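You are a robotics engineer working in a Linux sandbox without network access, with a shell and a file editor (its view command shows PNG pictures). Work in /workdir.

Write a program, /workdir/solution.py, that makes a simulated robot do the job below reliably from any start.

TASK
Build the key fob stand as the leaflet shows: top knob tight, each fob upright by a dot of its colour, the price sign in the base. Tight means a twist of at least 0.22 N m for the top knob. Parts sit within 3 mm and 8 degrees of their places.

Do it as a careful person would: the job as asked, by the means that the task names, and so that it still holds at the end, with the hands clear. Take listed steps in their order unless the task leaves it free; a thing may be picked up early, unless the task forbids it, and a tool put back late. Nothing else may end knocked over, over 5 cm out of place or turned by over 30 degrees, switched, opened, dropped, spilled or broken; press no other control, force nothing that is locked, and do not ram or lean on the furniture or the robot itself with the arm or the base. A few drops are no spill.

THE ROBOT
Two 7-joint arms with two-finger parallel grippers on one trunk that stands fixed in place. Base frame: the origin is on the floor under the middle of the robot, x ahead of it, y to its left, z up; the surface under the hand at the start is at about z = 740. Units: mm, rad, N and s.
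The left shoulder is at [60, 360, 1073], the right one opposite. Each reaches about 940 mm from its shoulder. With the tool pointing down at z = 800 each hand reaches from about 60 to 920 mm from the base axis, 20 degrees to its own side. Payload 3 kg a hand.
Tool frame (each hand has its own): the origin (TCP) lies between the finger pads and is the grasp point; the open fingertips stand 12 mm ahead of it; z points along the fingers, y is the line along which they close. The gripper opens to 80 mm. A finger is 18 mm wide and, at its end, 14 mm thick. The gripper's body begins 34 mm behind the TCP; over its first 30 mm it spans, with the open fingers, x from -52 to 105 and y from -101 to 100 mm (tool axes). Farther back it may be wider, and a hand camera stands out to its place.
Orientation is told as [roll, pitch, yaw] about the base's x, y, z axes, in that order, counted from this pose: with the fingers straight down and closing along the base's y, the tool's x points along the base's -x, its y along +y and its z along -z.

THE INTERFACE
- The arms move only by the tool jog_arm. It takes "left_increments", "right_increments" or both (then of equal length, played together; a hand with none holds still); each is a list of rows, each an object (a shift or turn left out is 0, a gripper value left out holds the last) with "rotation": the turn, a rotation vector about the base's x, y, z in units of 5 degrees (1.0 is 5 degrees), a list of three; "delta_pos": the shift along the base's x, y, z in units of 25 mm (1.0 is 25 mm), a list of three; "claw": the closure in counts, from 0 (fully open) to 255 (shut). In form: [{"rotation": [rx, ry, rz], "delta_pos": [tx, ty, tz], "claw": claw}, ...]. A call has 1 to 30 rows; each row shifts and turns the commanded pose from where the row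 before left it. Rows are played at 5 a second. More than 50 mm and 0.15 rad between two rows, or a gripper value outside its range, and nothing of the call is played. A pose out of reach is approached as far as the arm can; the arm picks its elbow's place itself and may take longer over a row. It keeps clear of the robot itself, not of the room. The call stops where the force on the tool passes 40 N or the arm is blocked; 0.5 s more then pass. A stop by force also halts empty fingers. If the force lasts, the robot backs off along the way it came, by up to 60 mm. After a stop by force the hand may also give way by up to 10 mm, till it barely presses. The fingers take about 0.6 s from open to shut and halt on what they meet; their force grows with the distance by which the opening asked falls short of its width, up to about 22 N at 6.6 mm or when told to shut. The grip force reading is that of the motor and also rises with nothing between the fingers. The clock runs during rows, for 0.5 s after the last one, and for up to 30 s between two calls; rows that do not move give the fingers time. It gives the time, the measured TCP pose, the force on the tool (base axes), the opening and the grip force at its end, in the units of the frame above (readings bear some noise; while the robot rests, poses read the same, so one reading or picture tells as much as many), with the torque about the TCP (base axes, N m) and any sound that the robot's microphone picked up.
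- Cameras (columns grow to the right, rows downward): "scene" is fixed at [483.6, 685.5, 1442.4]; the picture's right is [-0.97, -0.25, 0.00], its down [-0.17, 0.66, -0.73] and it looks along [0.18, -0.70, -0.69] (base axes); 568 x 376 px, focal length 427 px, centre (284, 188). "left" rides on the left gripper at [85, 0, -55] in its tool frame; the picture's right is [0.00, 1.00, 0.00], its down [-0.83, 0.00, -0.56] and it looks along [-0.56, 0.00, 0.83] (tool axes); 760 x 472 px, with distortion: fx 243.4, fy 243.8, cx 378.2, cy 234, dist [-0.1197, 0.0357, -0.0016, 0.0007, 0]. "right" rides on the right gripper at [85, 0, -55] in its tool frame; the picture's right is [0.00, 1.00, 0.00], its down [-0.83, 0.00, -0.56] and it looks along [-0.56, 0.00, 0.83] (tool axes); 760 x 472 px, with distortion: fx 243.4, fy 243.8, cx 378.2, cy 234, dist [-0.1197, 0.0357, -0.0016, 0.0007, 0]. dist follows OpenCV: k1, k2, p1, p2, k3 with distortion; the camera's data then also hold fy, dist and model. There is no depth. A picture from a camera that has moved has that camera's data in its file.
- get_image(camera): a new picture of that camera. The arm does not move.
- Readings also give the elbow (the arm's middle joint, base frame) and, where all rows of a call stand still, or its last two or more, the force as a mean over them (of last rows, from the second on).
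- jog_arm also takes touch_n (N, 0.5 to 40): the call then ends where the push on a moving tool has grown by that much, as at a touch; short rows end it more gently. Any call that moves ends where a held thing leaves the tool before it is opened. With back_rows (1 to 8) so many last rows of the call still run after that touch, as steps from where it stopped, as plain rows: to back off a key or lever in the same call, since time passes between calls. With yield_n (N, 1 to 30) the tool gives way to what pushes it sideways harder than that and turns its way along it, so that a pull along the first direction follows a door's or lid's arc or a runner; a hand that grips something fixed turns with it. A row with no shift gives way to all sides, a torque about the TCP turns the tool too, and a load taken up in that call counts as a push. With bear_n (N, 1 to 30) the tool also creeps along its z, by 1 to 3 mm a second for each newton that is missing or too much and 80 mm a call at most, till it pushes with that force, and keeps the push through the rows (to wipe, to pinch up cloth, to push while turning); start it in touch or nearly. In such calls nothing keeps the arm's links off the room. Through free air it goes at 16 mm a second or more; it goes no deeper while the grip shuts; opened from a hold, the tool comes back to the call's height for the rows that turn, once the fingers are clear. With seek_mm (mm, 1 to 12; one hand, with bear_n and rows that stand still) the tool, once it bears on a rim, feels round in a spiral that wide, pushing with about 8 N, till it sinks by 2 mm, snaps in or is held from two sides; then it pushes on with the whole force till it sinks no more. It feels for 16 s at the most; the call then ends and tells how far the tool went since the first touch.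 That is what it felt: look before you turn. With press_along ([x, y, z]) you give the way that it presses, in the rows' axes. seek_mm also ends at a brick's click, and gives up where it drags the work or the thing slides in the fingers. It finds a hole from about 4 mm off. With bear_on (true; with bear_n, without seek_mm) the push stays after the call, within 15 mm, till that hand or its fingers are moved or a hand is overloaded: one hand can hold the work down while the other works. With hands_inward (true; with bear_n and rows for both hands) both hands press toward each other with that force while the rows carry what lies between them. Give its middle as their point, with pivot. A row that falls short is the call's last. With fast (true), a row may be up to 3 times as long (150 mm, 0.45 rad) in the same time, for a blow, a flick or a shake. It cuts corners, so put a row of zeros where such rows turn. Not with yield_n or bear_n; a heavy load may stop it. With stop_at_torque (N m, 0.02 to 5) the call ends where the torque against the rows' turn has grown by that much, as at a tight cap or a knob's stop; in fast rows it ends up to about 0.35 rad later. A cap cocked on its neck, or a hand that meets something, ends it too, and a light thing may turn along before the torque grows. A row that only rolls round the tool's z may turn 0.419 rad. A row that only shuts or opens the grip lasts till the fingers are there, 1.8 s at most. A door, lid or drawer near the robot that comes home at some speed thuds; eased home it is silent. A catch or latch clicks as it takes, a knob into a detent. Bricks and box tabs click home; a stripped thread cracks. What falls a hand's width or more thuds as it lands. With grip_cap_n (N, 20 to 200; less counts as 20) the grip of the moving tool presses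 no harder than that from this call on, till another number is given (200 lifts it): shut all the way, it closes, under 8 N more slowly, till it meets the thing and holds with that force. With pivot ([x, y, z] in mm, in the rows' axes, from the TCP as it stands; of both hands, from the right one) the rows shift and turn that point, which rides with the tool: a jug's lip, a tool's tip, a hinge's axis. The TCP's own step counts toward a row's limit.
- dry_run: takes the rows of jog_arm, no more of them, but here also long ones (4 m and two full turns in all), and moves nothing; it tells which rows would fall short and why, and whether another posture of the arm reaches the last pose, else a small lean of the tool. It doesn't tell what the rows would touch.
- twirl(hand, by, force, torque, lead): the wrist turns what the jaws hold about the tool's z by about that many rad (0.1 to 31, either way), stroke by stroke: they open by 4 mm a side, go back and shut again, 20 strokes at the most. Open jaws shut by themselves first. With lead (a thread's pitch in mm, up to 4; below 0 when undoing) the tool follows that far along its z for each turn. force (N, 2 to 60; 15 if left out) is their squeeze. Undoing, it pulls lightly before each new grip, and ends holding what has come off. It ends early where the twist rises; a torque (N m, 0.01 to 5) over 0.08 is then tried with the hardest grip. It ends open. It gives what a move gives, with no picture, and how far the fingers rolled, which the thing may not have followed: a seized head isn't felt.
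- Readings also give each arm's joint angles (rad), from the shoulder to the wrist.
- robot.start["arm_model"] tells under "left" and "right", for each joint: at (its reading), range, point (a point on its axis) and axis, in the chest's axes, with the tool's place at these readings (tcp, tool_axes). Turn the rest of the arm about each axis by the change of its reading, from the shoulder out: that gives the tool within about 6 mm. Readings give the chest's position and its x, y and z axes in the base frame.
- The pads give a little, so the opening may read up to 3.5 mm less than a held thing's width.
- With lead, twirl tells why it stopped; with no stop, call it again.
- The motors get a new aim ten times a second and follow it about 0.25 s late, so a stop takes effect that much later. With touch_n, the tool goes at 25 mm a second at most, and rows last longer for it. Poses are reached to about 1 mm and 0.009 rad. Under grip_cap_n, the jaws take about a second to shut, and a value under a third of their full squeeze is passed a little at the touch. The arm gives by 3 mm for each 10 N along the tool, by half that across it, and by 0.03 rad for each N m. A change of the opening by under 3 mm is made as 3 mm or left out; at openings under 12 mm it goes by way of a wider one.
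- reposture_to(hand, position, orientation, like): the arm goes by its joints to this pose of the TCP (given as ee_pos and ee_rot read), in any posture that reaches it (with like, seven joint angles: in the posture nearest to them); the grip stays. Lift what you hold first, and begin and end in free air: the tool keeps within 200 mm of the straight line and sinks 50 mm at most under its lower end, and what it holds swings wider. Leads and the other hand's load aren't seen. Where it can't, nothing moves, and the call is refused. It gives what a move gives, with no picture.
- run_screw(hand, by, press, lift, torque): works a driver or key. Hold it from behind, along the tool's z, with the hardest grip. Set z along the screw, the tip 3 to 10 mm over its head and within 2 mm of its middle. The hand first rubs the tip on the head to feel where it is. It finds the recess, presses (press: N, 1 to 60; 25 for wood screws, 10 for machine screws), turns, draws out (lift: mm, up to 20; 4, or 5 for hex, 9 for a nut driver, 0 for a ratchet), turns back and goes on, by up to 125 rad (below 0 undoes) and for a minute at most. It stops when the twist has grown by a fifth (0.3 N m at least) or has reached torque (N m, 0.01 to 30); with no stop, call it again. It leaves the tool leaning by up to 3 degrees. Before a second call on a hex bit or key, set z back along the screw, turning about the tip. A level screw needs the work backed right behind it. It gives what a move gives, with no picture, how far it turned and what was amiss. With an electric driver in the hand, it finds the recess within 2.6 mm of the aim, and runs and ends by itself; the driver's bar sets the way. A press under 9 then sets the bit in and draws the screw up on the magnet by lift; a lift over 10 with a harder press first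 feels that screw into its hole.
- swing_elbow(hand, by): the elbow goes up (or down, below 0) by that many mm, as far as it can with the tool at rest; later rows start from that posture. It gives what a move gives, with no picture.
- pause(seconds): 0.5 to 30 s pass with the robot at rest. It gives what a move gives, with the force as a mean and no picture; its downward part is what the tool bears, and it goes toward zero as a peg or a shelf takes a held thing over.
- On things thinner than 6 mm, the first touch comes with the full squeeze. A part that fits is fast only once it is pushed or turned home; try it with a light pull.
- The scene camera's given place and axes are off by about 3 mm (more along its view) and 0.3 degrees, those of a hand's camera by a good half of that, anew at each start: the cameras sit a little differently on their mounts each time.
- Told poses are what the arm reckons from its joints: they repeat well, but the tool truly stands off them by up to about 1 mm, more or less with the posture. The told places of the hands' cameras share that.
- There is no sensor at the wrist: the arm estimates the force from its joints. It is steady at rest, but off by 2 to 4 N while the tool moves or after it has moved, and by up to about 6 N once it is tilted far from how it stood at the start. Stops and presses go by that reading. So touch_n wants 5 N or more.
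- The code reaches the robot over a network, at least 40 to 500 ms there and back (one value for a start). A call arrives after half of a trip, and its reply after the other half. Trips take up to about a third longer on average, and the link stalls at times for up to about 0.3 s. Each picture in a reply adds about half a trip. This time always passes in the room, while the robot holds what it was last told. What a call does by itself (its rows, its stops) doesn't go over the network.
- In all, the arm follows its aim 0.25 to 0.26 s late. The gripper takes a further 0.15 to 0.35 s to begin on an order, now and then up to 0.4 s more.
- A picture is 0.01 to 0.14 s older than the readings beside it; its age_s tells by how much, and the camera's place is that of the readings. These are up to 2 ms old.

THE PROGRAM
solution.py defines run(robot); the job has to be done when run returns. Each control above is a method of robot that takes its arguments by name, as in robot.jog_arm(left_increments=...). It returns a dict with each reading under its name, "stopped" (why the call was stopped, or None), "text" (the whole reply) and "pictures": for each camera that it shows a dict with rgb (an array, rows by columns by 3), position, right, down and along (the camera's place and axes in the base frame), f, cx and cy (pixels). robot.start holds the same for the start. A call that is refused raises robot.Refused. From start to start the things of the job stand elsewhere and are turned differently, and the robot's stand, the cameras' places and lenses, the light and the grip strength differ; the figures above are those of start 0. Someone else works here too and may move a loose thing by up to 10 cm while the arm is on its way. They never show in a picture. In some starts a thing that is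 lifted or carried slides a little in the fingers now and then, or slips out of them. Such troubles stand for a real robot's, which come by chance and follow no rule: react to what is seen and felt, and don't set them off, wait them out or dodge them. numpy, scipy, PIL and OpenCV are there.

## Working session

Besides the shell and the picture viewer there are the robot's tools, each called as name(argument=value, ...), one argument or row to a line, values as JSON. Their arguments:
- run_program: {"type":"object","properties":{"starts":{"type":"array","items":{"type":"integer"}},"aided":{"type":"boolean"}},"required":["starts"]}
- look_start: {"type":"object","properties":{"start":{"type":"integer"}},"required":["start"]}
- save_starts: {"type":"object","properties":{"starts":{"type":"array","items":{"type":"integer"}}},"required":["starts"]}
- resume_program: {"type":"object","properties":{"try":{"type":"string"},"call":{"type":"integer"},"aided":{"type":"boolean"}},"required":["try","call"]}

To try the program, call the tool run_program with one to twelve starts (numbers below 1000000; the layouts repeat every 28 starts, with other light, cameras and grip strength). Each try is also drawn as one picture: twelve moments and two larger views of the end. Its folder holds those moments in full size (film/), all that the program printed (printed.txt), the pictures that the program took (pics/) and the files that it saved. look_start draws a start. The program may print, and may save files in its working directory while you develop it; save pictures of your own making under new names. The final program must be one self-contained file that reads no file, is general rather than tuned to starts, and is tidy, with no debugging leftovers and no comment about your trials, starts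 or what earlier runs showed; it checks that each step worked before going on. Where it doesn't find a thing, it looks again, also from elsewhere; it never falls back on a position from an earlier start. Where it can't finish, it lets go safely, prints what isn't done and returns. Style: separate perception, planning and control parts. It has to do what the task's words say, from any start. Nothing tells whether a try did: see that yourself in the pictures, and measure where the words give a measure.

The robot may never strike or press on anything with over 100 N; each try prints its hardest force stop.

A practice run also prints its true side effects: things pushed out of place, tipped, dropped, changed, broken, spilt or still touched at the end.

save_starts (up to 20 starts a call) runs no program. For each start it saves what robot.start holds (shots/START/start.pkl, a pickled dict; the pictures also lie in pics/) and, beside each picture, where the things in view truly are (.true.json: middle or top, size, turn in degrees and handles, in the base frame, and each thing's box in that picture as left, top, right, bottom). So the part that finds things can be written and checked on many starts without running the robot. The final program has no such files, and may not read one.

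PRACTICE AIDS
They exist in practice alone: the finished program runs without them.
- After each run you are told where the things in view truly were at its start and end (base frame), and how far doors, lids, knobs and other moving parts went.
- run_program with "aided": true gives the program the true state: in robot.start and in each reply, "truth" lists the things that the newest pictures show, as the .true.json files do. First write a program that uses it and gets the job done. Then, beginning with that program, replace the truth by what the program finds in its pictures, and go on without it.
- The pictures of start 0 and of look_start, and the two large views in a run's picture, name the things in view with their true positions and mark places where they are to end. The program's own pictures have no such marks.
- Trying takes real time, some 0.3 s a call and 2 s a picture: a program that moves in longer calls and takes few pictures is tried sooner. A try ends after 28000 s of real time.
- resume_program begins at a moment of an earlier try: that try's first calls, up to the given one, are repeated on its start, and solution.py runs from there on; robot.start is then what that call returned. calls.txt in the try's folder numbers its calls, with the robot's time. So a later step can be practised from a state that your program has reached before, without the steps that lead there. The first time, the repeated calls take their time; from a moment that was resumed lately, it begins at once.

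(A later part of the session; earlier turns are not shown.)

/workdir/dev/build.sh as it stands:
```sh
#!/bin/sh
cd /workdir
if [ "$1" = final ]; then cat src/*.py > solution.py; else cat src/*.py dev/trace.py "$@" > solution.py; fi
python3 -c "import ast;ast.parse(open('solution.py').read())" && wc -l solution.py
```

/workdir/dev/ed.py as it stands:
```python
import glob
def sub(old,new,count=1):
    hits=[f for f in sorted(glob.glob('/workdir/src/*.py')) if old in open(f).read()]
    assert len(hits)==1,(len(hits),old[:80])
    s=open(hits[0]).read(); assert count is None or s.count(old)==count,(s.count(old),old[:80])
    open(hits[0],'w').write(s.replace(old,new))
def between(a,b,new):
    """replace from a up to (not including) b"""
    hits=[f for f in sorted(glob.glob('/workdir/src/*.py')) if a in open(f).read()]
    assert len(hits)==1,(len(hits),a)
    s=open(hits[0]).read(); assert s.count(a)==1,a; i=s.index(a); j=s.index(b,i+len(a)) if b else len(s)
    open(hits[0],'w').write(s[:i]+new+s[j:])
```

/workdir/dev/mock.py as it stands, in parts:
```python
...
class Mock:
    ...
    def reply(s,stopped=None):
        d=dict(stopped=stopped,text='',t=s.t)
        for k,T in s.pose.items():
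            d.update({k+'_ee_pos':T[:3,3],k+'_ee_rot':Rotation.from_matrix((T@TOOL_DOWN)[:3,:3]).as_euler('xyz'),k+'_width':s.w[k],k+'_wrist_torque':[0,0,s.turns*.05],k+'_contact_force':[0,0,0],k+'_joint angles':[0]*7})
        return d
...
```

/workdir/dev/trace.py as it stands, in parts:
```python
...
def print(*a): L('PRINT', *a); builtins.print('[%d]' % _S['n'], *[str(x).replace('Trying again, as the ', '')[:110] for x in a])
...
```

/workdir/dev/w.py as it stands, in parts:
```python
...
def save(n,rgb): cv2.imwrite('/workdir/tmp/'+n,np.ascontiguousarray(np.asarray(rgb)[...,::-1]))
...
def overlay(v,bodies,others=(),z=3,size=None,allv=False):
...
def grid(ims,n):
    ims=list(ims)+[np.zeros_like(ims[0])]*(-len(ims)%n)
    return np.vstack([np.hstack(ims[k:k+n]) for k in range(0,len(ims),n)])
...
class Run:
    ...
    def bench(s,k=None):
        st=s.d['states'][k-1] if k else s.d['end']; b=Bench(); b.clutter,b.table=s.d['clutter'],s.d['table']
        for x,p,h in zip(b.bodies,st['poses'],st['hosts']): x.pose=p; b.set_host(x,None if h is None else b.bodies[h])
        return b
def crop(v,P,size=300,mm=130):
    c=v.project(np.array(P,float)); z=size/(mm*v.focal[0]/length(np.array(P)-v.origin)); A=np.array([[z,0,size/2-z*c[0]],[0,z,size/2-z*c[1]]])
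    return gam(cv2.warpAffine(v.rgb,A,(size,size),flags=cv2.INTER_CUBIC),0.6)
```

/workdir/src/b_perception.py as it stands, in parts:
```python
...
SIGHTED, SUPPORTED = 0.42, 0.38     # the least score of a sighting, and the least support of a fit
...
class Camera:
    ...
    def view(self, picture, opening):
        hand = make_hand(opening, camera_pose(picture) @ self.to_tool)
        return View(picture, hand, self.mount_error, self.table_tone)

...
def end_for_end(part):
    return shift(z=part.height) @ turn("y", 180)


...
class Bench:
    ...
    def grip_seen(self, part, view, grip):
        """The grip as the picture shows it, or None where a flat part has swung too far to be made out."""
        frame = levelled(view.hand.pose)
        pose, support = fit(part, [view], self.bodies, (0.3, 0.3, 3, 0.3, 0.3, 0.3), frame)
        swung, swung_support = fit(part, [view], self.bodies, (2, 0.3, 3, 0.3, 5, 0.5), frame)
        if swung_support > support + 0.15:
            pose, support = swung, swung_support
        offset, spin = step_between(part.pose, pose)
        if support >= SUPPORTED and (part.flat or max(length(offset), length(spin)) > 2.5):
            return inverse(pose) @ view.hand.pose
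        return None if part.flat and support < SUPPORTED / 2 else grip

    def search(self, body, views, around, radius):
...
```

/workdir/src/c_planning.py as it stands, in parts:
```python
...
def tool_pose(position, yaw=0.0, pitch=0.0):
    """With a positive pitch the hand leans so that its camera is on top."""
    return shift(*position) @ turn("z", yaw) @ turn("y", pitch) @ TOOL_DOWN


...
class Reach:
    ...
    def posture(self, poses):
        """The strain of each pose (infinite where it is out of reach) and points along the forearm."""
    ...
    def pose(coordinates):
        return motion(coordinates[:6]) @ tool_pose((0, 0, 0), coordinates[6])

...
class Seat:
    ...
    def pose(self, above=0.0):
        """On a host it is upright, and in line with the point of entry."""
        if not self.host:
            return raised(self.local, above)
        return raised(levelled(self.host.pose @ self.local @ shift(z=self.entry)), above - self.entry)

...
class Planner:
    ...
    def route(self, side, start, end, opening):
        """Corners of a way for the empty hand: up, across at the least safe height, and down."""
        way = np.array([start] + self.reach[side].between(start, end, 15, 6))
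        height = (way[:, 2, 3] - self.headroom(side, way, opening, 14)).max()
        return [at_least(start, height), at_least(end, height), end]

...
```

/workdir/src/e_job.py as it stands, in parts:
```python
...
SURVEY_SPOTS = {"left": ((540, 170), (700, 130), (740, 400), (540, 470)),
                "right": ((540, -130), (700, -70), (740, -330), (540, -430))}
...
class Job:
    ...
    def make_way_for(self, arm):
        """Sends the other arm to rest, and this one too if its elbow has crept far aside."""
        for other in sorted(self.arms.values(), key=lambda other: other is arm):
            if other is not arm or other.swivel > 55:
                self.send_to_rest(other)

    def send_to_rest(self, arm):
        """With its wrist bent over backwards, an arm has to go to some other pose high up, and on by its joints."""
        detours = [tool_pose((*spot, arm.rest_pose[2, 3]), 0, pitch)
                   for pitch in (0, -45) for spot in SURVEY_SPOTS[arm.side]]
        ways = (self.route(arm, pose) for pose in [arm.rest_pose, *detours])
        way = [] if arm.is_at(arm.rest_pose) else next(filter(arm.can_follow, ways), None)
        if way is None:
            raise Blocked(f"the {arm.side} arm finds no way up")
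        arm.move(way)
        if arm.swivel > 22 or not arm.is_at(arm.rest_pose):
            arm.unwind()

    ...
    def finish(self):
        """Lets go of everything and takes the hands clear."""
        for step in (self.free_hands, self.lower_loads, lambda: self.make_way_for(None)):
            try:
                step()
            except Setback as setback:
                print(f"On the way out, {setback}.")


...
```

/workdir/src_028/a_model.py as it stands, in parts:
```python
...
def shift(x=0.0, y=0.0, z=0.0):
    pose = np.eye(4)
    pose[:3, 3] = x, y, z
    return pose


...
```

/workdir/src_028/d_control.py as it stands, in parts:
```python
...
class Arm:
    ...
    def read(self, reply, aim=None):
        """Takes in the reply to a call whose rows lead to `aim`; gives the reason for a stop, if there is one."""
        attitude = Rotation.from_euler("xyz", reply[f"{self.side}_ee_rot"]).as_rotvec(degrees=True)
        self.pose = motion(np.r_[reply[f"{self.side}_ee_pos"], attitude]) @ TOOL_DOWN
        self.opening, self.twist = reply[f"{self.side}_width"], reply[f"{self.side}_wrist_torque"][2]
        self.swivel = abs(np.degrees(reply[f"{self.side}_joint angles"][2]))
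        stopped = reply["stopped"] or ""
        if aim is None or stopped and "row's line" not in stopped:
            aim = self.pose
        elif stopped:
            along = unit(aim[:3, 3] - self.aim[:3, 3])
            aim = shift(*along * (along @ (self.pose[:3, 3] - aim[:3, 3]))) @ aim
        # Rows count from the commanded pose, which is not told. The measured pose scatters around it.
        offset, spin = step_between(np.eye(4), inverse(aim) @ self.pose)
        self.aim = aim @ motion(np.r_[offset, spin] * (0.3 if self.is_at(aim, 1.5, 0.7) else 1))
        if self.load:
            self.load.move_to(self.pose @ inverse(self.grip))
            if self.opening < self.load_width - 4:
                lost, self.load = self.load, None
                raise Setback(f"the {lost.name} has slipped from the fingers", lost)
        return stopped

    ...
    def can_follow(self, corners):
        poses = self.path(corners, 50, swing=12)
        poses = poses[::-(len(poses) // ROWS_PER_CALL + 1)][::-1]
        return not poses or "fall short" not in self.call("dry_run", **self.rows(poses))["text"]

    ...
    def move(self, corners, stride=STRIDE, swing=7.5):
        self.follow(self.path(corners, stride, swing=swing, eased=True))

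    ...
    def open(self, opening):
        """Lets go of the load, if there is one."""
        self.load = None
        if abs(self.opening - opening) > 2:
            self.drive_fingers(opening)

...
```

```bash
cd /workdir; cat > tmp/v.py <<'E'
exec(open('/workdir/dev/w.py').read())
r=Run('028_start67'); ims=[]
for k in (68,72,73,74,75,76,77,83):
    B=r.bench(k if k>74 or k<70 else 75); v=r.view(k)
    if k==68: B=r.bench(69); i=[j for j,x in enumerate(B.bodies) if 'fob' in x.name and x.tipped][0]
    ims.append(overlay(v,[B.bodies[i]],B.bodies,size=300) if k in (75,) else crop(v,B.bodies[i].middle,300,130))
save('a.png',grid(ims,4))
E
python3 tmp/v.py; grep -n "def right_way_round" -A32 src/b_perception.py; grep -n "def make_fob" -A22 src/a_model.py; grep -n "def end_for_end" -A8 src/*.py
```

```text
430:    def right_way_round(self, pose):
431-        return max((pose, pose @ end_for_end(self.part)), key=self.telltales_seen)
432-
433-
434-def end_for_end(part):
435-    return shift(z=part.height) @ turn("y", 180)
436-
437-
438-def righted(part, pose, square=False):
439-    """A round part gets a level y axis and, if it may, its top end up. `square` makes its steepest axis plumb."""
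440-    axes = pose[:3, :3]
441-    if not part.symmetry:
442-        axis = axes[:, 2] * (-1 if part.reversible and axes[2, 2] < 0 else 1)
443-        across = unit(np.cross(UP, axis) + (0, 1e-6, 0))
444-        axes = np.c_[np.cross(across, axis), across, axis]
445-    if square:
446-        steepest = axes[:, np.argmax(np.abs(axes[2]))]
447-        axes = Rotation.align_vectors(UP, steepest * np.sign(steepest[2]))[0].as_matrix() @ axes
448-    pose = shift(*apply(pose, UP * part.height / 2))
449-    pose[:3, :3] = axes
450-    return pose @ shift(z=-part.height / 2)
451-
452-
453-def standing(body):
454-    """The attitudes in which a body can stand on the table."""
455-    return [shift(z=TABLE_Z) @ turn("z", angle) for angle in np.arange(0, body.symmetry or 1, 6)]
456-
457-
458-def presence(body, views, others):
459-    """From 0 to 1: do the colours bear out that the body is there? None where it is out of sight."""
460-    others = [other for other in others if other is not body]
461-    points, with_it, without_it = body.surface(max(body.solids[0].half) / 7), [], []
462-    for view in views:
275:def make_fob(colour):
276-    """Like the sign, it faces along x. It has a ring on top and an emblem on each face."""
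277-    return Body(f"{colour} fob", [
278-        box(colour, 7, 28, (0, 32)),
279-        cylinder(colour, 28, 7, shift(z=32) @ UPRIGHT_DISC),
280-        cylinder(None, 21, 2.5, shift(z=57.5) @ UPRIGHT_DISC),
281-        *(cylinder(None, 15, mark(face), shift(z=28) @ UPRIGHT_DISC) for face in (-3.5, 3.5)),
282-    ], 68, symmetry=180, grip_width=28, grip_height=39)
283-
284-
285-def make_rack():
286-    rack = Body("rack", [box("beech", 156, 180, (0, RACK_THICKNESS))], RACK_THICKNESS)
287-    for (column, colour), row in itertools.product(enumerate(FOB_PLACES), range(4)):
288-        fob = make_fob(colour)
289-        fob.pose = shift(40 * row - 60, 62 - 62 * column, RACK_FLOOR)
290-        rack.riders.append(fob)
291-    return rack
292-
293-
294-def make_sign():
295-    """Its top corners are cut off, and its heading is printed near the top of each face."""
296-    solids = [box("yellow", 7, 50, (0, 36)), box("yellow", 7, 42, (36, 40))]
297-    solids += [box("yellow", 7, 5.6, 5.6, shift(0, y, 36) @ turn("x", 45)) for y in (-21, 21)]
src/b_perception.py:434:def end_for_end(part):
src/b_perception.py-435-    return shift(z=part.height) @ turn("y", 180)
src/b_perception.py-436-
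src/b_perception.py-437-
src/b_perception.py-438-def righted(part, pose, square=False):
src/b_perception.py-439-    """A round part gets a level y axis and, if it may, its top end up. `square` makes its steepest axis plumb."""
src/b_perception.py-440-    axes = pose[:3, :3]
src/b_perception.py-441-    if not part.symmetry:
src/b_perception.py-442-        axis = axes[:, 2] * (-1 if part.reversible and axes[2, 2] < 0 else 1)
```

View /workdir/tmp/a.png

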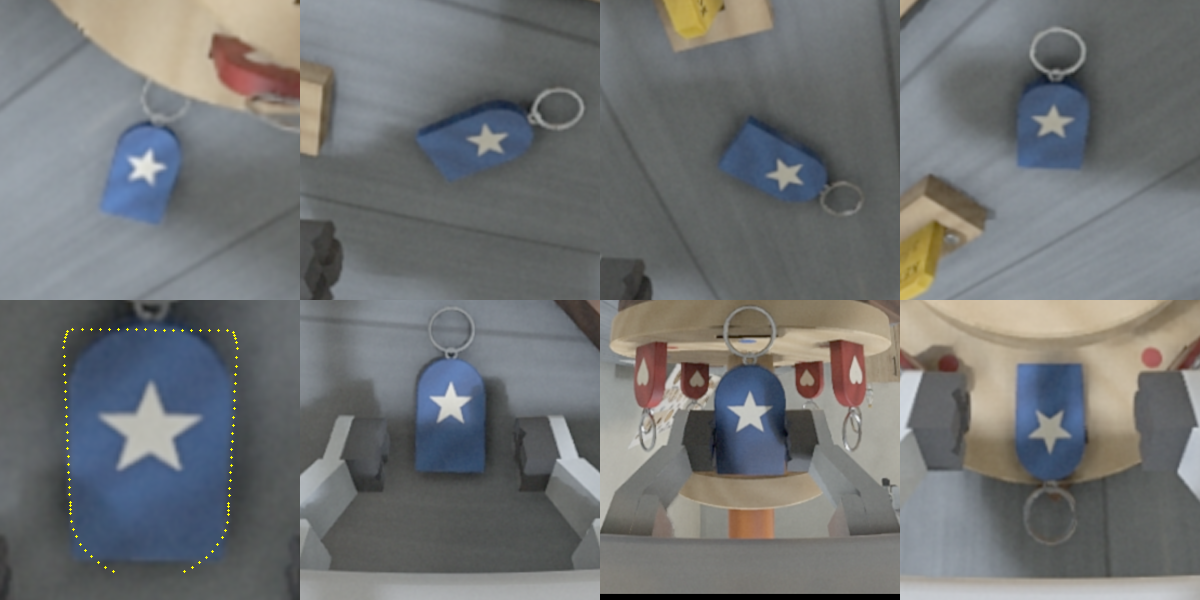

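```bash
cd /workdir; sed -n '/^class Hunt/,/^def end_for_end/p' src/b_perception.py; sed -n '/^def make_sign/,/^def make_holder/p' src/a_model.py; grep -n "telltale" src/a_model.py; grep -n "^SUPPORTED\|^SIGHTED\|^LYING\|^FINE\|^ROUGH\|^RESTING" src/*.py; cat dev/hunt.py
```

```text
class Hunt:
    """Looks for a part, in any attitude, where the pictures show colours that nothing else explains."""

    def __init__(self, part, views, others):
        self.part, self.views, self.others = part, views, others
        self.points, self.normals, colours = skin(part)
        self.palette, self.colours = np.unique(colours, return_inverse=True)
        self.layers = []
        at_best = np.diag(odds_of_colours(TONE_MEANS))[self.palette, None, None]
        for view in views:
            depth, explained = view.render(others + [view.hand], self.palette)
            likeness = np.minimum(view.colour_odds[self.palette] / at_best, 1)
            self.layers.append((view, depth, likeness * (2 - np.array(explained)) - 1))

    def evidence(self, points, colours):
        """For each picture: from -1 to 1, whether it shows these colours at the points; and the way to its lens."""
        for view, depth, gains in self.layers:
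            pixels, sight = view.project(points), view.origin - points
            seen = view.shows(pixels)
            columns, rows = np.moveaxis(np.where(seen[..., None], pixels + 0.5, 0).astype(int), -1, 0)
            yield gains[colours, rows, columns] * (seen & (length(sight) < depth[rows, columns] + 4)), unit(sight)

    def scores(self, poses):
        """The area, in all pictures, that bears out each pose of the part's middle; and the whole area."""
        points, normals = placed(poses, self.points), self.normals @ poses[:, :3, :3].transpose(0, 2, 1)
        score, area = 0.0, 0.0
        for gains, sight in self.evidence(points, self.colours):
            facing = np.maximum(np.einsum("npi,npi->np", normals, sight), 0)
            score = score + (facing * np.where(points[..., 2] < TABLE_Z - 3, -1, gains)).sum(1)
            area = area + facing.sum(1)
        return score, area

    def patches(self, area):
        """Points at which the pictures agree on a patch of the part's main colour."""
        levels = TABLE_Z + np.array([5, 12, 20, 30, 42, 54, 66, 82, 100, 125, 150, 175, 205])
        grid = np.stack(np.meshgrid(np.arange(*area[:2], 5), np.arange(*area[2:], 5), levels, indexing="ij"), -1)
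        main = np.searchsorted(self.palette, self.part.solids[0].colour)
        votes = ndimage.gaussian_filter(sum(gains for gains, _ in self.evidence(grid, main)),
                                        (self.part.solids[0].half[1] / 14,) * 2 + (0,))
        peaks = (votes == ndimage.maximum_filter(votes, (13, 13, 5))) & (votes > max(0.4 * votes.max(), 0))
        return grid[peaks][np.argsort(-votes[peaks])[:4]]

    def climb(self, point):
        """The poses near this point that explain most, found by trial from many attitudes."""
        random = np.random.default_rng(0)

        def jolted(poses, distance, angle):
            poses = poses.copy()
            poses[:, :3, 3] += random.normal(0, distance, (len(poses), 3))
            poses[:, :3, :3] @= Rotation.from_rotvec(random.normal(0, angle, (len(poses), 3)), degrees=True).as_matrix()
            return poses

        lying = [turn("y", 90) @ turn("z", roll) for roll in (0, 90)]
        poses = np.array([shift(*point) @ turn("z", heading) @ attitude
                          for heading in range(0, 360, 3) for attitude in (np.eye(4), *lying)])
        poses = np.vstack([jolted(poses, 7, 5), jolted(poses, 7, 30)])
        for count, size in zip(np.geomspace(60, 6, 24).astype(int), np.geomspace(5, 0.5, 24)):
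            poses = poses[np.argsort(-self.scores(poses)[0])[:count]]
            trials = np.array([poses] + [jolted(poses, size, 3 * size) for _ in range(240 // count)])
            best = self.scores(trials.reshape(-1, 4, 4))[0].reshape(-1, count).argmax(0)
            poses = trials[best, np.arange(count)]
        return poses

    def proposals(self, area):
        for poses in map(self.climb, self.patches(area)):
            score, whole = self.scores(poses)
            poses = poses[score > 0.2 * whole] @ shift(z=-self.part.height / 2)
            if self.part.symmetry == 90:
                poses = [pose @ turn("z", angle) for pose in poses[:1] for angle in range(0, 90, 8)]
            yield from poses

    def sighting(self, pose, spread, bonus=0.0):
        """The pose as fitted to the pictures, after a score from 0 to 1."""
        trial = replace(self.part, pose=pose, riders=[])
        pose, support = fit(trial, self.views, self.others, spread, shift(*trial.middle))
        score, whole = self.scores((pose @ shift(z=trial.height / 2))[None])
        return float(np.sqrt(max(score[0] / whole[0], 0) * support)) + bonus, pose

    def telltales_seen(self, pose):
        """Above zero where the pictures show the part's dark marks at this pose, below where they lack them."""
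        total = 0.0
        for (view, depth, _), (*points, normal) in itertools.product(self.layers, self.part.telltales):
            points = apply(pose, np.array(points))
            pixels, sight = np.int32(np.round(view.project(points))), view.origin - points[0]
            facing = unit(sight) @ pose[:3, :3] @ normal
            if facing > 0.3 and view.shows(pixels).all() and depth[pixels[:, 1], pixels[:, 0]].min() > length(sight) - 15:
                dark, plain = (view.tones(view.rgb[y - 2:y + 3, x - 2:x + 3])[..., 0].min() for x, y in pixels)
                total += facing * (min(plain - dark, 0.5) - 0.25)
        return total

    def right_way_round(self, pose):
        return max((pose, pose @ end_for_end(self.part)), key=self.telltales_seen)


def end_for_end(part):
def make_sign():
    """Its top corners are cut off, and its heading is printed near the top of each face."""
    solids = [box("yellow", 7, 50, (0, 36)), box("yellow", 7, 42, (36, 40))]
    solids += [box("yellow", 7, 5.6, 5.6, shift(0, y, 36) @ turn("x", 45)) for y in (-21, 21)]
    heading = tuple(((3.5 * side, y, 32.5), (3.5 * side, y, 7.5), (side, 0, 0))
                    for side in (-1, 1) for y in range(-18, 19, 4))
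    return Body("sign", solids, 40, symmetry=180, grip_width=50, grip_height=34, telltales=heading)


def make_holder():
201:    telltales: tuple = ()      # what tells its ends apart: a dark point, a plain point and the way that both face
272:    return Body("knob", solids, 24, symmetry=0, grip_width=36, grip_height=17, telltales=hole)
300:    return Body("sign", solids, 40, symmetry=180, grip_width=50, grip_height=34, telltales=heading)
src/b_perception.py:6:SIGHTED, SUPPORTED = 0.42, 0.38     # the least score of a sighting, and the least support of a fit
src/b_perception.py:7:RESTING_BONUS = 0.06    # a part is likelier to lie or stand than to lean
src/b_perception.py:9:ROUGH, FINE, LYING = (2.5, 2.5, 1, 0.2, 0.2, 2.5), (1, 1, 0.4, 0.1, 0.1, 1.5), (2.5, 2.5, 0, 0, 0, 5)
exec(open('/workdir/dev/w.py').read())
import re
# re-run the logged searches for parts
for d in sorted(sum([glob.glob('/workdir/runs/'+a) for a in sys.argv[1:]],[])):
    seen=set()
    for l in open(d+'/log.txt'):
        m=re.search(r'search (.*) pic (\d+) (\d+) (\w+) \[([^]]*)\] z (\[[^]]*\])',l)
        if not m or m[1] in('base','rack','holder'): continue
        P=np.array(m[5].split(),float); key=(m[1],m[3],*(P[:2]/15).round())
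        if key in seen: continue
        seen.add(key); r=Run(d.split('/')[-1]); k,n=int(m[2]),int(m[3]); B=r.bench(k); b=min([B.bodies[i] for i in r.d['states'][k-1]['todo'] if B.bodies[i].name==m[1]] or [B.named(m[1])],key=lambda x:length(x.middle-P)-500*(B.host_of(x) is None))
        S=[]; h=B.hunt; B.hunt=lambda *a:S.extend(h(*a)) or S; t=time.time()
        ok=B.search(b,[r.view(i) for i in range(k-n+1,k+1)],b.middle,280); far=max([s for s,p in S if length(apply(p,UP*b.height/2)-b.middle)>8 or abs(p[:3,2]@b.pose[:3,2])<.9]+[0])
        print(d[-11:],m[1],n,m[4],P,m[6],'->',ok,(b.middle-P).round(1),b.pose[:3,2],'%.2f/%.2f %.0fs'%(max([s for s,_ in S]+[0]),far,time.time()-t),flush=True)
```

```bash
cd /workdir; cat > tmp/e1.py <<'E'
exec(open('/workdir/dev/ed.py').read())
sub('''            yield from poses
''','''            elif self.part.flat:
                poses = [*poses, *self.turned_round(poses[:3])]
            yield from poses

    def turned_round(self, pose):
        """The pose in which the coloured body of the part lies end for end."""
        return pose @ shift(z=self.points[:, 2].min() + self.points[:, 2].max()) @ end_for_end(self.part)
''')
sub('''max((pose, pose @ end_for_end(self.part)), key''','''max((pose, self.turned_round(pose)), key''')
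E
python3 tmp/e1.py; sed -n '/^def skin/,/^class Hunt/p' src/b_perception.py; grep -h "fit grip_seen" runs/0[12]*_*/log.txt | grep -E "fob|sign" | awk '{s=$(NF-1); key=$1" "$2; if(key==k0){m=(s>s0)?s:s0; printf "%.1f\n", int(m*10)/10}; k0=key; s0=s}' | sort | uniq -c; nproc; (python3 dev/hunt.py '028_start67' > tmp/h1.txt & python3 dev/hunt.py '028_start78' > tmp/h2.txt; wait); cat tmp/h1.txt tmp/h2.txt
```

```text
def skin(body):
    """Points spread evenly over a body, counted from its middle, with the way they face and their colours."""
    scene = Scene([replace(body, pose=shift(z=-body.height / 2))])
    size, spacing = max(body.height / 2, *body.solids[0].half), body.solids[0].half[1] / 3.5
    square = np.mgrid[-size:size:spacing, -size:size:spacing].reshape(2, -1).T + 1
    found = []
    for axis, side in itertools.product(range(3), (-1, 1)):
        normal = side * np.eye(3)[axis]
        rays = unit(np.insert(square, axis, 0, 1) - 1e4 * normal)
        depths, solids = scene.cast(1e4 * normal, rays)
        found += [(1e4 * normal + depth * ray, normal, colour)
                  for depth, ray, colour in zip(depths, rays, scene.colours[solids])
                  if np.isfinite(depth) and colour != UNKNOWN]
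    return tuple(map(np.array, zip(*found)))


class Hunt:
      1 0.3
      8 0.7
    309 0.8
     52 0.9
2
028_start67 blue fob 2 True [564.  -73.5 743.5] [0.72, 0.7, 0.0] -> True [0. 0. 0.] [0.72 0.7  0.  ] 0.87/0.68 1s
028_start67 blue fob 3 True [563.8 -73.4 743.5] [0.72, 0.7, 0.0] -> True [-0.  0.  0.] [0.72 0.7  0.  ] 0.88/0.66 1s
028_start67 blue fob 2 True [ 766.7 -104.4  743.5] [-0.58, 0.82, 0.0] -> True [0. 0. 0.] [-0.58  0.82  0.  ] 0.92/0.65 1s
028_start67 blue fob 3 True [ 767.  -104.8  743.5] [-0.56, 0.83, -0.0] -> True [-0.   0.1  0. ] [-0.56  0.83 -0.  ] 0.91/0.69 1s
028_start67 blue fob 2 True [ 754.7 -203.1  743.5] [-0.63, 0.78, 0.0] -> True [0. 0. 0.] [-0.63  0.78  0.  ] 0.91/0.68 1s
028_start67 blue fob 3 True [ 770.  -223.   743.5] [0.63, -0.77, 0.0] -> True [-16.1  19.9   0. ] [-0.63  0.78  0.  ] 0.89/0.61 1s
028_start67 blue fob 2 True [692.9 -27.6 803.4] [0.02, 1.0, 0.0] -> True [ -1.4 -24.    0.1] [-0.07 -1.    0.  ] 0.77/0.58 1s
028_start67 blue fob 3 True [691.5 -51.7 803.5] [-0.09, -1.0, 0.0] -> True [-0. -0. -0.] [-0.09 -1.    0.  ] 0.75/0.54 1s
028_start78 red fob 2 True [750.4 273.8 743.5] [0.85, 0.53, -0.0] -> True [ 0. -0.  0.] [ 0.85  0.53 -0.  ] 0.67/0.57 2s
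028_start78 red fob 3 True [749.9 274.6 743.5] [0.84, 0.54, 0.0] -> True [-0. -0.  0.] [0.84 0.54 0.  ] 0.87/0.61 1s
028_start78 red fob 2 True [728.3 148.9 743.5] [1.0, -0.04, -0.0] -> True [-0.  0.  0.] [ 1.   -0.04 -0.  ] 0.92/0.70 1s
028_start78 red fob 3 True [727.9 149.3 743.5] [1.0, -0.05, -0.0] -> True [0. 0. 0.] [ 1.   -0.05 -0.  ] 0.83/0.58 2s
028_start78 blue fob 2 True [709.4 180.9 743.5] [-0.48, -0.88, 0.0] -> True [-0. -0.  0.] [-0.48 -0.88  0.  ] 0.90/0.68 1s
028_start78 blue fob 3 True [709.2 181.4 743.5] [-0.48, -0.88, 0.0] -> True [ 0. -0.  0.] [-0.48 -0.88  0.  ] 0.89/0.67 1s
028_start78 blue fob 2 True [673.  238.1 800.6] [0.83, -0.56, -0.0] -> True [0. 0. 0.] [ 0.83 -0.56 -0.  ] 0.73/0.53 1s
028_start78 blue fob 3 True [672.2 238.1 802.6] [0.84, -0.55, -0.0] -> True [ 0. -0.  0.] [ 0.84 -0.55 -0.  ] 0.74/0.52 1s
028_start78 blue fob 2 True [581.1 151.3 743.5] [-0.76, -0.65, 0.0] -> True [ 0. -0.  0.] [-0.76 -0.65  0.  ] 0.91/0.69 1s
028_start78 blue fob 3 True [581.2 152.1 743.5] [-0.77, -0.64, 0.0] -> True [-0.  0.  0.] [-0.77 -0.64  0.  ] 0.90/0.63 1s
```

```bash
cd /workdir; cat > tmp/e1.py <<'E'
exec(open('/workdir/dev/ed.py').read())
sub('''        return None if part.flat and support < SUPPORTED / 2 else grip
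''','''        return None if part.flat else grip
''')
E
python3 tmp/e1.py; (python3 dev/hunt.py '01[5-9]_*' '020_*' > tmp/h1.txt 2>&1 & python3 dev/hunt.py '02[1-7]_*' > tmp/h2.txt 2>&1; wait); cat tmp/h1.txt tmp/h2.txt | sed -E 's/ +/ /g; s/_start/\//' | awk '{print}' | cut -c1-140 | head -90
```

```text
Traceback (most recent call last):
 File "/workdir/dev/hunt.py", line 6, in <module>
 for l in open(d+'/log.txt'):
 ~~~~^^^^^^^^^^^^^^
FileNotFoundError: [Errno 2] No such file or directory: '/workdir/runs/016/43/log.txt'
021/53 long sleeve 2 True [466.6 417.6 767. ] [0.0, -0.0, 1.0] -> True [0.1 0. 0. ] [-0. -0. 1.] 0.79/0.06 3s
021/62 long sleeve 2 False [913.8 144.3 766.1] [-0.0, 0.0, 1.0] -> True [ 0.2 -0.4 0.9] [-0. 0. 1.] 0.61/0.35 3s
021/62 long sleeve 3 False [913.8 144.3 766.1] [-0.0, 0.0, 1.0] -> True [ 0.2 -0.5 0.9] [-0. 0. 1.] 0.61/0.06 3s
021/62 long sleeve 4 False [913.8 144.3 766.1] [-0.0, 0.0, 1.0] -> True [ 0.1 -0.4 0.9] [-0. 0. 1.] 0.62/0.06 5s
021/62 long sleeve 5 False [913.8 144.3 766.1] [-0.0, 0.0, 1.0] -> True [-0. -0.4 0.9] [-0. 0. 1.] 0.63/0.06 4s
021/66 short sleeve 2 True [797.9 -10.2 750. ] [0.0, -0.0, 1.0] -> True [-0. -0. 0.] [ 0. -0. 1.] 0.82/0.39 2s
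021/66 small tier 2 True [ 909.1 -125.9 740.1] [-0.0, -0.0, -1.0] -> True [-0.5 -0.4 14.9] [0. 0. 1.] 0.65/0.06 2s
021/66 small tier 3 True [ 910. -125.8 740.2] [-0.0, -0.0, -1.0] -> True [-0.8 -0.3 14.8] [0. 0. 1.] 0.52/0.16 2s
021/66 small tier 4 True [ 909.7 -125.9 739.7] [-0.0, -0.0, -1.0] -> True [-1. -0.5 15.3] [0. 0. 1.] 0.53/0.06 3s
022/56 knob 2 True [614.8 61.8 758.8] [0.21, -0.97, 0.08] -> True [-0.1 -0.2 -0.8] [ 0.21 -0.98 0. ] 0.66/0.41 1s
022/56 knob 3 False [614.8 61.8 758.8] [0.21, -0.97, 0.08] -> True [-0.3 -0.1 -0.8] [ 0.2 -0.98 0. ] 0.60/0.35 1s
022/56 knob 4 True [614.6 61.9 758.8] [0.21, -0.98, 0.08] -> True [-0.3 -0. -0.8] [ 0.2 -0.98 0. ] 0.60/0.34 2s
022/56 knob 5 True [614.6 62. 758. ] [0.19, -0.98, 0.0] -> True [-0.2 -0. 0. ] [ 0.19 -0.98 0. ] 0.60/0.32 2s
022/56 knob 6 True [614.6 62. 758. ] [0.19, -0.98, 0.0] -> True [-0.3 -0.2 0. ] [ 0.19 -0.98 0. ] 0.59/0.38 2s
022/56 knob 7 True [614.5 61.8 758. ] [0.19, -0.98, 0.0] -> True [-0.3 -0.3 0. ] [ 0.2 -0.98 0. ] 0.61/0.40 3s
022/56 knob 8 True [614.4 61.9 759.1] [0.22, -0.97, 0.11] -> True [-0.2 -0.5 -1.1] [ 0.21 -0.98 0. ] 0.60/0.37 3s
022/56 knob 2 True [548.6 4.2 752. ] [-0.0, 0.0, 1.0] -> True [-0. 0.1 0. ] [ 0. -0. -1.] 0.70/0.00 1s
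022/56 knob 2 True [585.6 76.9 752. ] [-0.0, -0.0, 1.0] -> True [-0. 0. 0.] [ 0. 0. -1.] 0.79/0.62 1s
022/61 long sleeve 2 True [854.3 263.9 767. ] [-0.0, -0.0, 1.0] -> True [-0. -0. 0.] [-0. -0. 1.] 0.72/0.06 2s
022/62 knob 2 True [609.6 470.9 752. ] [0.0, -0.0, 1.0] -> True [0. 0. 0.] [-0. -0. 1.] 0.78/0.41 1s
022/62 sign 2 True [ 807.3 -146.3 744.8] [-0.94, -0.34, 0.02] -> True [-0.7 -0.1 -1.3] [ 0.94 0.34 -0. ] 0.79/0.00 1s
022/62 sign 3 True [ 807.9 -146.2 744.4] [-0.94, -0.34, 0.05] -> True [-0.9 -0.1 -0.9] [ 0.94 0.35 -0. ] 0.84/0.00 1s
022/66 short sleeve 2 True [768.6 -19.9 750. ] [-0.0, -0.0, 1.0] -> True [-0. -0. 0.] [-0. -0. 1.] 0.73/0.43 2s
023/56 knob 2 True [614.8 61.7 758. ] [0.22, -0.98, 0.0] -> True [-0. -0. 0.] [ 0.22 -0.98 0. ] 0.65/0.42 1s
023/56 knob 3 True [614.2 61.6 758. ] [0.2, -0.98, 0.0] -> True [-0. 0. 0.] [ 0.2 -0.98 0. ] 0.60/0.33 1s
023/56 knob 2 True [599.7 98.4 758. ] [0.89, -0.45, 0.0] -> True [0. 0. 0.] [ 0.89 -0.45 0. ] 0.75/0.48 1s
023/56 knob 3 True [599.3 98.7 758. ] [0.9, -0.44, 0.0] -> True [0. 0.1 0. ] [ 0.9 -0.44 0. ] 0.69/0.43 1s
024/62 sign 2 True [ 806.4 -146.2 743.5] [0.94, 0.34, -0.0] -> True [0. 0. 0.] [ 0.94 0.34 -0. ] 0.86/0.00 1s
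024/62 sign 3 True [ 806.6 -146.4 743.5] [0.94, 0.35, -0.0] -> True [0.1 0.1 0. ] [ 0.94 0.35 -0. ] 0.82/0.00 1s
025/56 knob 2 False [606.5 84. 801.4] [-0.0, 0.0, 1.0] -> False [-0. 0. -0.] [-0. 0. 1.] 0.06/0.06 1s
025/56 knob 3 False [606.5 84. 801.4] [-0.0, 0.0, 1.0] -> False [-0. 0. -0.] [-0. 0. 1.] 0.06/0.06 1s
025/56 knob 4 False [606.5 84. 801.4] [-0.0, 0.0, 1.0] -> False [-0. 0. -0.] [-0. 0. 1.] 0.00/0.00 1s
025/56 knob 5 False [606.5 84. 801.4] [-0.0, 0.0, 1.0] -> False [-0. 0. -0.] [-0. 0. 1.] 0.06/0.06 1s
025/56 knob 6 False [606.5 84. 801.4] [-0.0, 0.0, 1.0] -> False [-0. 0. -0.] [-0. 0. 1.] 0.06/0.06 2s
025/56 knob 7 False [606.5 84. 801.4] [-0.0, 0.0, 1.0] -> False [-0. 0. -0.] [-0. 0. 1.] 0.06/0.06 2s
025/56 knob 8 False [606.5 84. 801.4] [-0.0, 0.0, 1.0] -> False [-0. 0. -0.] [-0. 0. 1.] 0.06/0.06 2s
025/56 knob 9 False [606.5 84. 801.4] [-0.0, 0.0, 1.0] -> False [-0. 0. -0.] [-0. 0. 1.] 0.06/0.06 3s
025/56 knob 10 False [606.5 84. 801.4] [-0.0, 0.0, 1.0] -> False [-0. 0. -0.] [-0. 0. 1.] 0.06/0.06 3s
025/56 knob 2 True [588.7 68. 752. ] [0.0, 0.0, -1.0] -> True [-0. -0. 0.] [ 0. 0. -1.] 0.84/0.67 1s
025/56 knob 3 True [588.3 67.6 752. ] [0.0, 0.0, -1.0] -> True [-0. 0. 0.] [ 0. 0. -1.] 0.75/0.60 1s
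026/56 knob 2 True [546.7 2.8 752. ] [-0.0, -0.0, -1.0] -> True [-0. -0. 0.] [-0. -0. -1.] 0.71/0.00 1s
026/56 knob 3 True [547.7 3.1 752. ] [0.0, 0.0, -1.0] -> True [-0. 0. 0.] [ 0. 0. -1.] 0.73/0.45 1s
026/56 knob 2 True [571.6 111.1 758. ] [-0.75, -0.66, -0.0] -> True [-0. -0. 0.] [-0.75 -0.66 -0. ] 0.73/0.57 1s
026/56 knob 3 True [571.2 111.5 758. ] [-0.78, -0.63, -0.0] -> True [ 0. -0. 0.] [-0.78 -0.63 -0. ] 0.65/0.35 1s
027/58 short sleeve 2 True [621.4 292.6 755.9] [0.48, 0.87, 0.0] -> True [-0. 0. 0.] [0.48 0.87 0. ] 0.70/0.13 1s
027/58 short sleeve 3 True [620.9 292.6 755.9] [-0.48, -0.87, 0.0] -> True [-0. 0. 0.] [-0.48 -0.87 0. ] 0.69/0.23 1s
027/58 long sleeve 2 True [642.4 226.6 755.9] [0.18, -0.98, 0.0] -> True [-0. 0. 0.] [ 0.18 -0.98 0. ] 0.70/0.06 2s
027/58 long sleeve 3 True [642. 226.5 755.9] [-0.19, 0.98, 0.0] -> True [ 0. -0. 0.] [-0.19 0.98 0. ] 0.69/0.06 2s
027/58 orange sleeve 2 True [554.1 48.1 755.9] [0.94, -0.34, 0.0] -> True [0. 0. 0.] [ 0.94 -0.34 0. ] 0.67/0.21 1s
027/58 orange sleeve 3 True [553.9 47.9 755.9] [-0.94, 0.34, 0.0] -> True [-0. -0. 0.] [-0.94 0.34 0. ] 0.64/0.22 1s
```

```bash
cd /workdir; cat > tmp/e1.py <<'E'
exec(open('/workdir/dev/ed.py').read())
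sub('''                   for pitch in (0, -45) for spot in SURVEY_SPOTS[arm.side]]
''','''                   for pitch in (-45, -60, 0) for spot in (arm.pose[:2, 3], *SURVEY_SPOTS[arm.side])]
''')
E
python3 tmp/e1.py; cat > tmp/code.txt <<'E'
job.seated[b.sign]=job.seats["sign"][0]
arm=job.arms['left']
def test(arm=arm,job=job):
    for pitch in (-45,-60,0):
        P=[tool_pose((*spot, arm.rest_pose[2, 3]), 0, pitch) for spot in (arm.pose[:2, 3], *SURVEY_SPOTS[arm.side])]
        print(pitch,[int(arm.can_follow(job.route(arm,p))) for p in P],[int(arm.can_follow([p])) for p in P], [round(job.route(arm,p)[0][2,3]) for p in P])
test()
try: arm.move(job.route(arm,arm.rest_pose))
except Setback as s: print(s)
test()
E
python3 dev/mkresume.py 028_start70 73 "$(cat tmp/code.txt)"
```

```text
2302 solution.py
```

resume_program(
  try="028_start70",
  call=435,
)

```text
start 70: the program ran to its end; ended at 1019 s after 69 calls; force stops 0; side effects: none; picture: runs/030_start70/film.png
truly, at the start (base frame, mm): stand base middle [687.0, 302.0, 847.0], turned -75.0 degrees; short sleeve middle [545.0, 146.0, 750.0], turned -157.0 degrees; long sleeve middle [497.0, 405.0, 767.0], turned -42.0 degrees; orange sleeve middle [482.0, 560.0, 762.0], turned -94.0 degrees; large tier middle [688.0, 574.0, 755.0], turned -103.0 degrees; small tier middle [803.0, 145.0, 755.0], turned 136.0 degrees; red key fob middle [584.0, 80.0, 778.0], turned -78.0 degrees; blue key fob middle [597.0, 19.0, 778.0], turned -78.0 degrees; red key fob middle [623.0, 88.0, 778.0], turned -78.0 degrees; blue key fob middle [636.0, 28.0, 778.0], turned -78.0 degrees; red key fob middle [662.0, 97.0, 778.0], turned -78.0 degrees; blue key fob middle [675.0, 36.0, 778.0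], turned -78.0 degrees; red key fob middle [701.0, 105.0, 778.0], turned -78.0 degrees; blue key fob middle [714.0, 44.0, 778.0], turned -78.0 degrees; green key fob middle [610.0, -41.0, 778.0], turned -78.0 degrees; green key fob middle [649.0, -33.0, 778.0], turned -78.0 degrees
truly, at the end (base frame, mm): stand base middle [688.0, 323.0, 847.0], turned -118.0 degrees; long sleeve middle [714.0, 309.0, 841.0], turned -86.0 degrees; orange sleeve middle [714.0, 308.0, 920.0], turned -132.0 degrees; large tier middle [715.0, 309.0, 799.0], turned -118.0 degrees; small tier middle [714.0, 309.0, 883.0], turned 61.0 degrees; red key fob middle [750.0, 376.0, 822.0], turned 153.0 degrees; blue key fob middle [737.0, 236.0, 822.0], turned 17.0 degrees; red key fob middle [648.0, 345.0, 822.0], turned 61.0 degrees; blue key fob middle [642.0, 287.0, 822.0], turned 107.0 degrees; red key fob middle [679.0, 242.0, 822.0], turned 152.0 degrees; blue key fob middle [787.0, 331.0, 822.0], turned -73.0 degrees; red key fob middle [782.0, 273.0, 822.0], turned -118.0 degrees; blue key fob middle [693.0, 381.0, 822.0], turned -164.0 degrees; green key fob middle [695.0, 274.0, 906.0], turned -29.0 degrees; green key fob middle [679.0, 328.0, 906.0], turned -118.0 degrees; green key fob middle [750.0, 289.0, 906.0], turned 61.0 degrees
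[10] -45 [1, 0, 0, 0, 1] [1, 1, 0, 0, 1] [851, 851, 960, 978, 851]
[20] -60 [1, 1, 1, 0, 1] [1, 1, 1, 1, 1] [879, 879, 963, 982, 879]
[30] 0 [0, 0, 0, 0, 0] [0, 0, 0, 0, 0] [850, 823, 966, 967, 823]
[31] the left arm has not got to its aim (out of reach)
[41] -45 [0, 0, 0, 0, 1] [0, 0, 0, 0, 1] [905, 905, 911, 969, 905]
[51] -60 [1, 0, 1, 0, 1] [1, 0, 1, 1, 1] [905, 905, 905, 979, 905]
[61] 0 [0, 0, 0, 0, 0] [0, 0, 0, 0, 0] [905, 905, 946, 963, 905]
[69] The key fob stand is built.
calls 69 pics 0 sim 1018.6 real 18 heard []
```

```bash
cd /workdir; cat > tmp/e1.py <<'E'
exec(open('/workdir/dev/ed.py').read())
sub('for pitch in (-45, -60, 0) for spot','for pitch in (-60, -45, 0) for spot')
sub('''        self.swivel = abs(np.degrees(reply[f"{self.side}_joint angles"][2]))
''','''        joints = np.degrees(reply[f"{self.side}_joint angles"])
        self.swivel, self.bent_over = abs(joints[2]), abs(joints[4]) > 90 and joints[5] < 0
''')
sub('''        """Sends the other arm to rest, and this one too if its elbow has crept far aside."""
''','''        """Sends the other arm to rest, and this one too if it has got into an awkward posture."""
''')
sub('''if other is not arm or other.swivel > 55:''','''if other is not arm or other.swivel > 55 or other.bent_over:''')
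sub('''        for step in (self.free_hands, self.lower_loads, lambda: self.make_way_for(None)):
''','''        for step in (self.free_hands, self.lower_loads, *[lambda: self.make_way_for(None)] * 2):
''')
E
python3 tmp/e1.py; dev/build.sh; sed -n '/def carry_out/,/# ---- handling the stand/p' src/e_job.py | grep -v '^$' | head -30; timeout 560 python3 dev/mock.py 3 2>&1 | tail -5
```

```text
2272 solution.py
    def carry_out(self, arm, transfer):
        part, seat = transfer.part, transfer.seat
        if transfer.hides_seat:
            self.travel(arm, transfer.ready_pose())
            self.measure(arm, seat.host)
        self.reach_for(arm, part, transfer.hold)
        lifted = raised(arm.aim, self.planner.lift(part))
        way = self.planner.carry_route(transfer, lifted)
        self.ways_back[part] = self.planner.way_back(transfer)
        arm.grasp(part, transfer.hold)
        self.bench.set_host(part, None)
        arm.move([lifted], 6)
        arm.follow(way)
        self.insert(arm, transfer)
        if seat.host:
            self.confirm(arm, part)
            self.seated[part] = seat
        elif not seat.steady:
            self.note_lost(part)
    def reach_for(self, arm, body, hold):
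        """Brings the open fingers around a body, after a look at it from just above."""
        self.travel(arm, self.planner.hover(body.pose @ hold.pose, hold.opening))
        arm.open(hold.opening)
        gone = self.bench.missing(self.measure(arm, body))
        if gone:
            raise Setback(f"the {gone[0].name} has been moved", gone[0])
        pose = (body.pose if body.tipped else levelled(body.pose)) @ hold.pose
        arm.move([raised(pose, arm.aim[2, 3] - pose[2, 3])])
        if hold.shallow:
            left = arm.feel(raised(pose, -3), 1.5) - 3
3 126s slips 0 relays 0 stand 3 hits [] []
```

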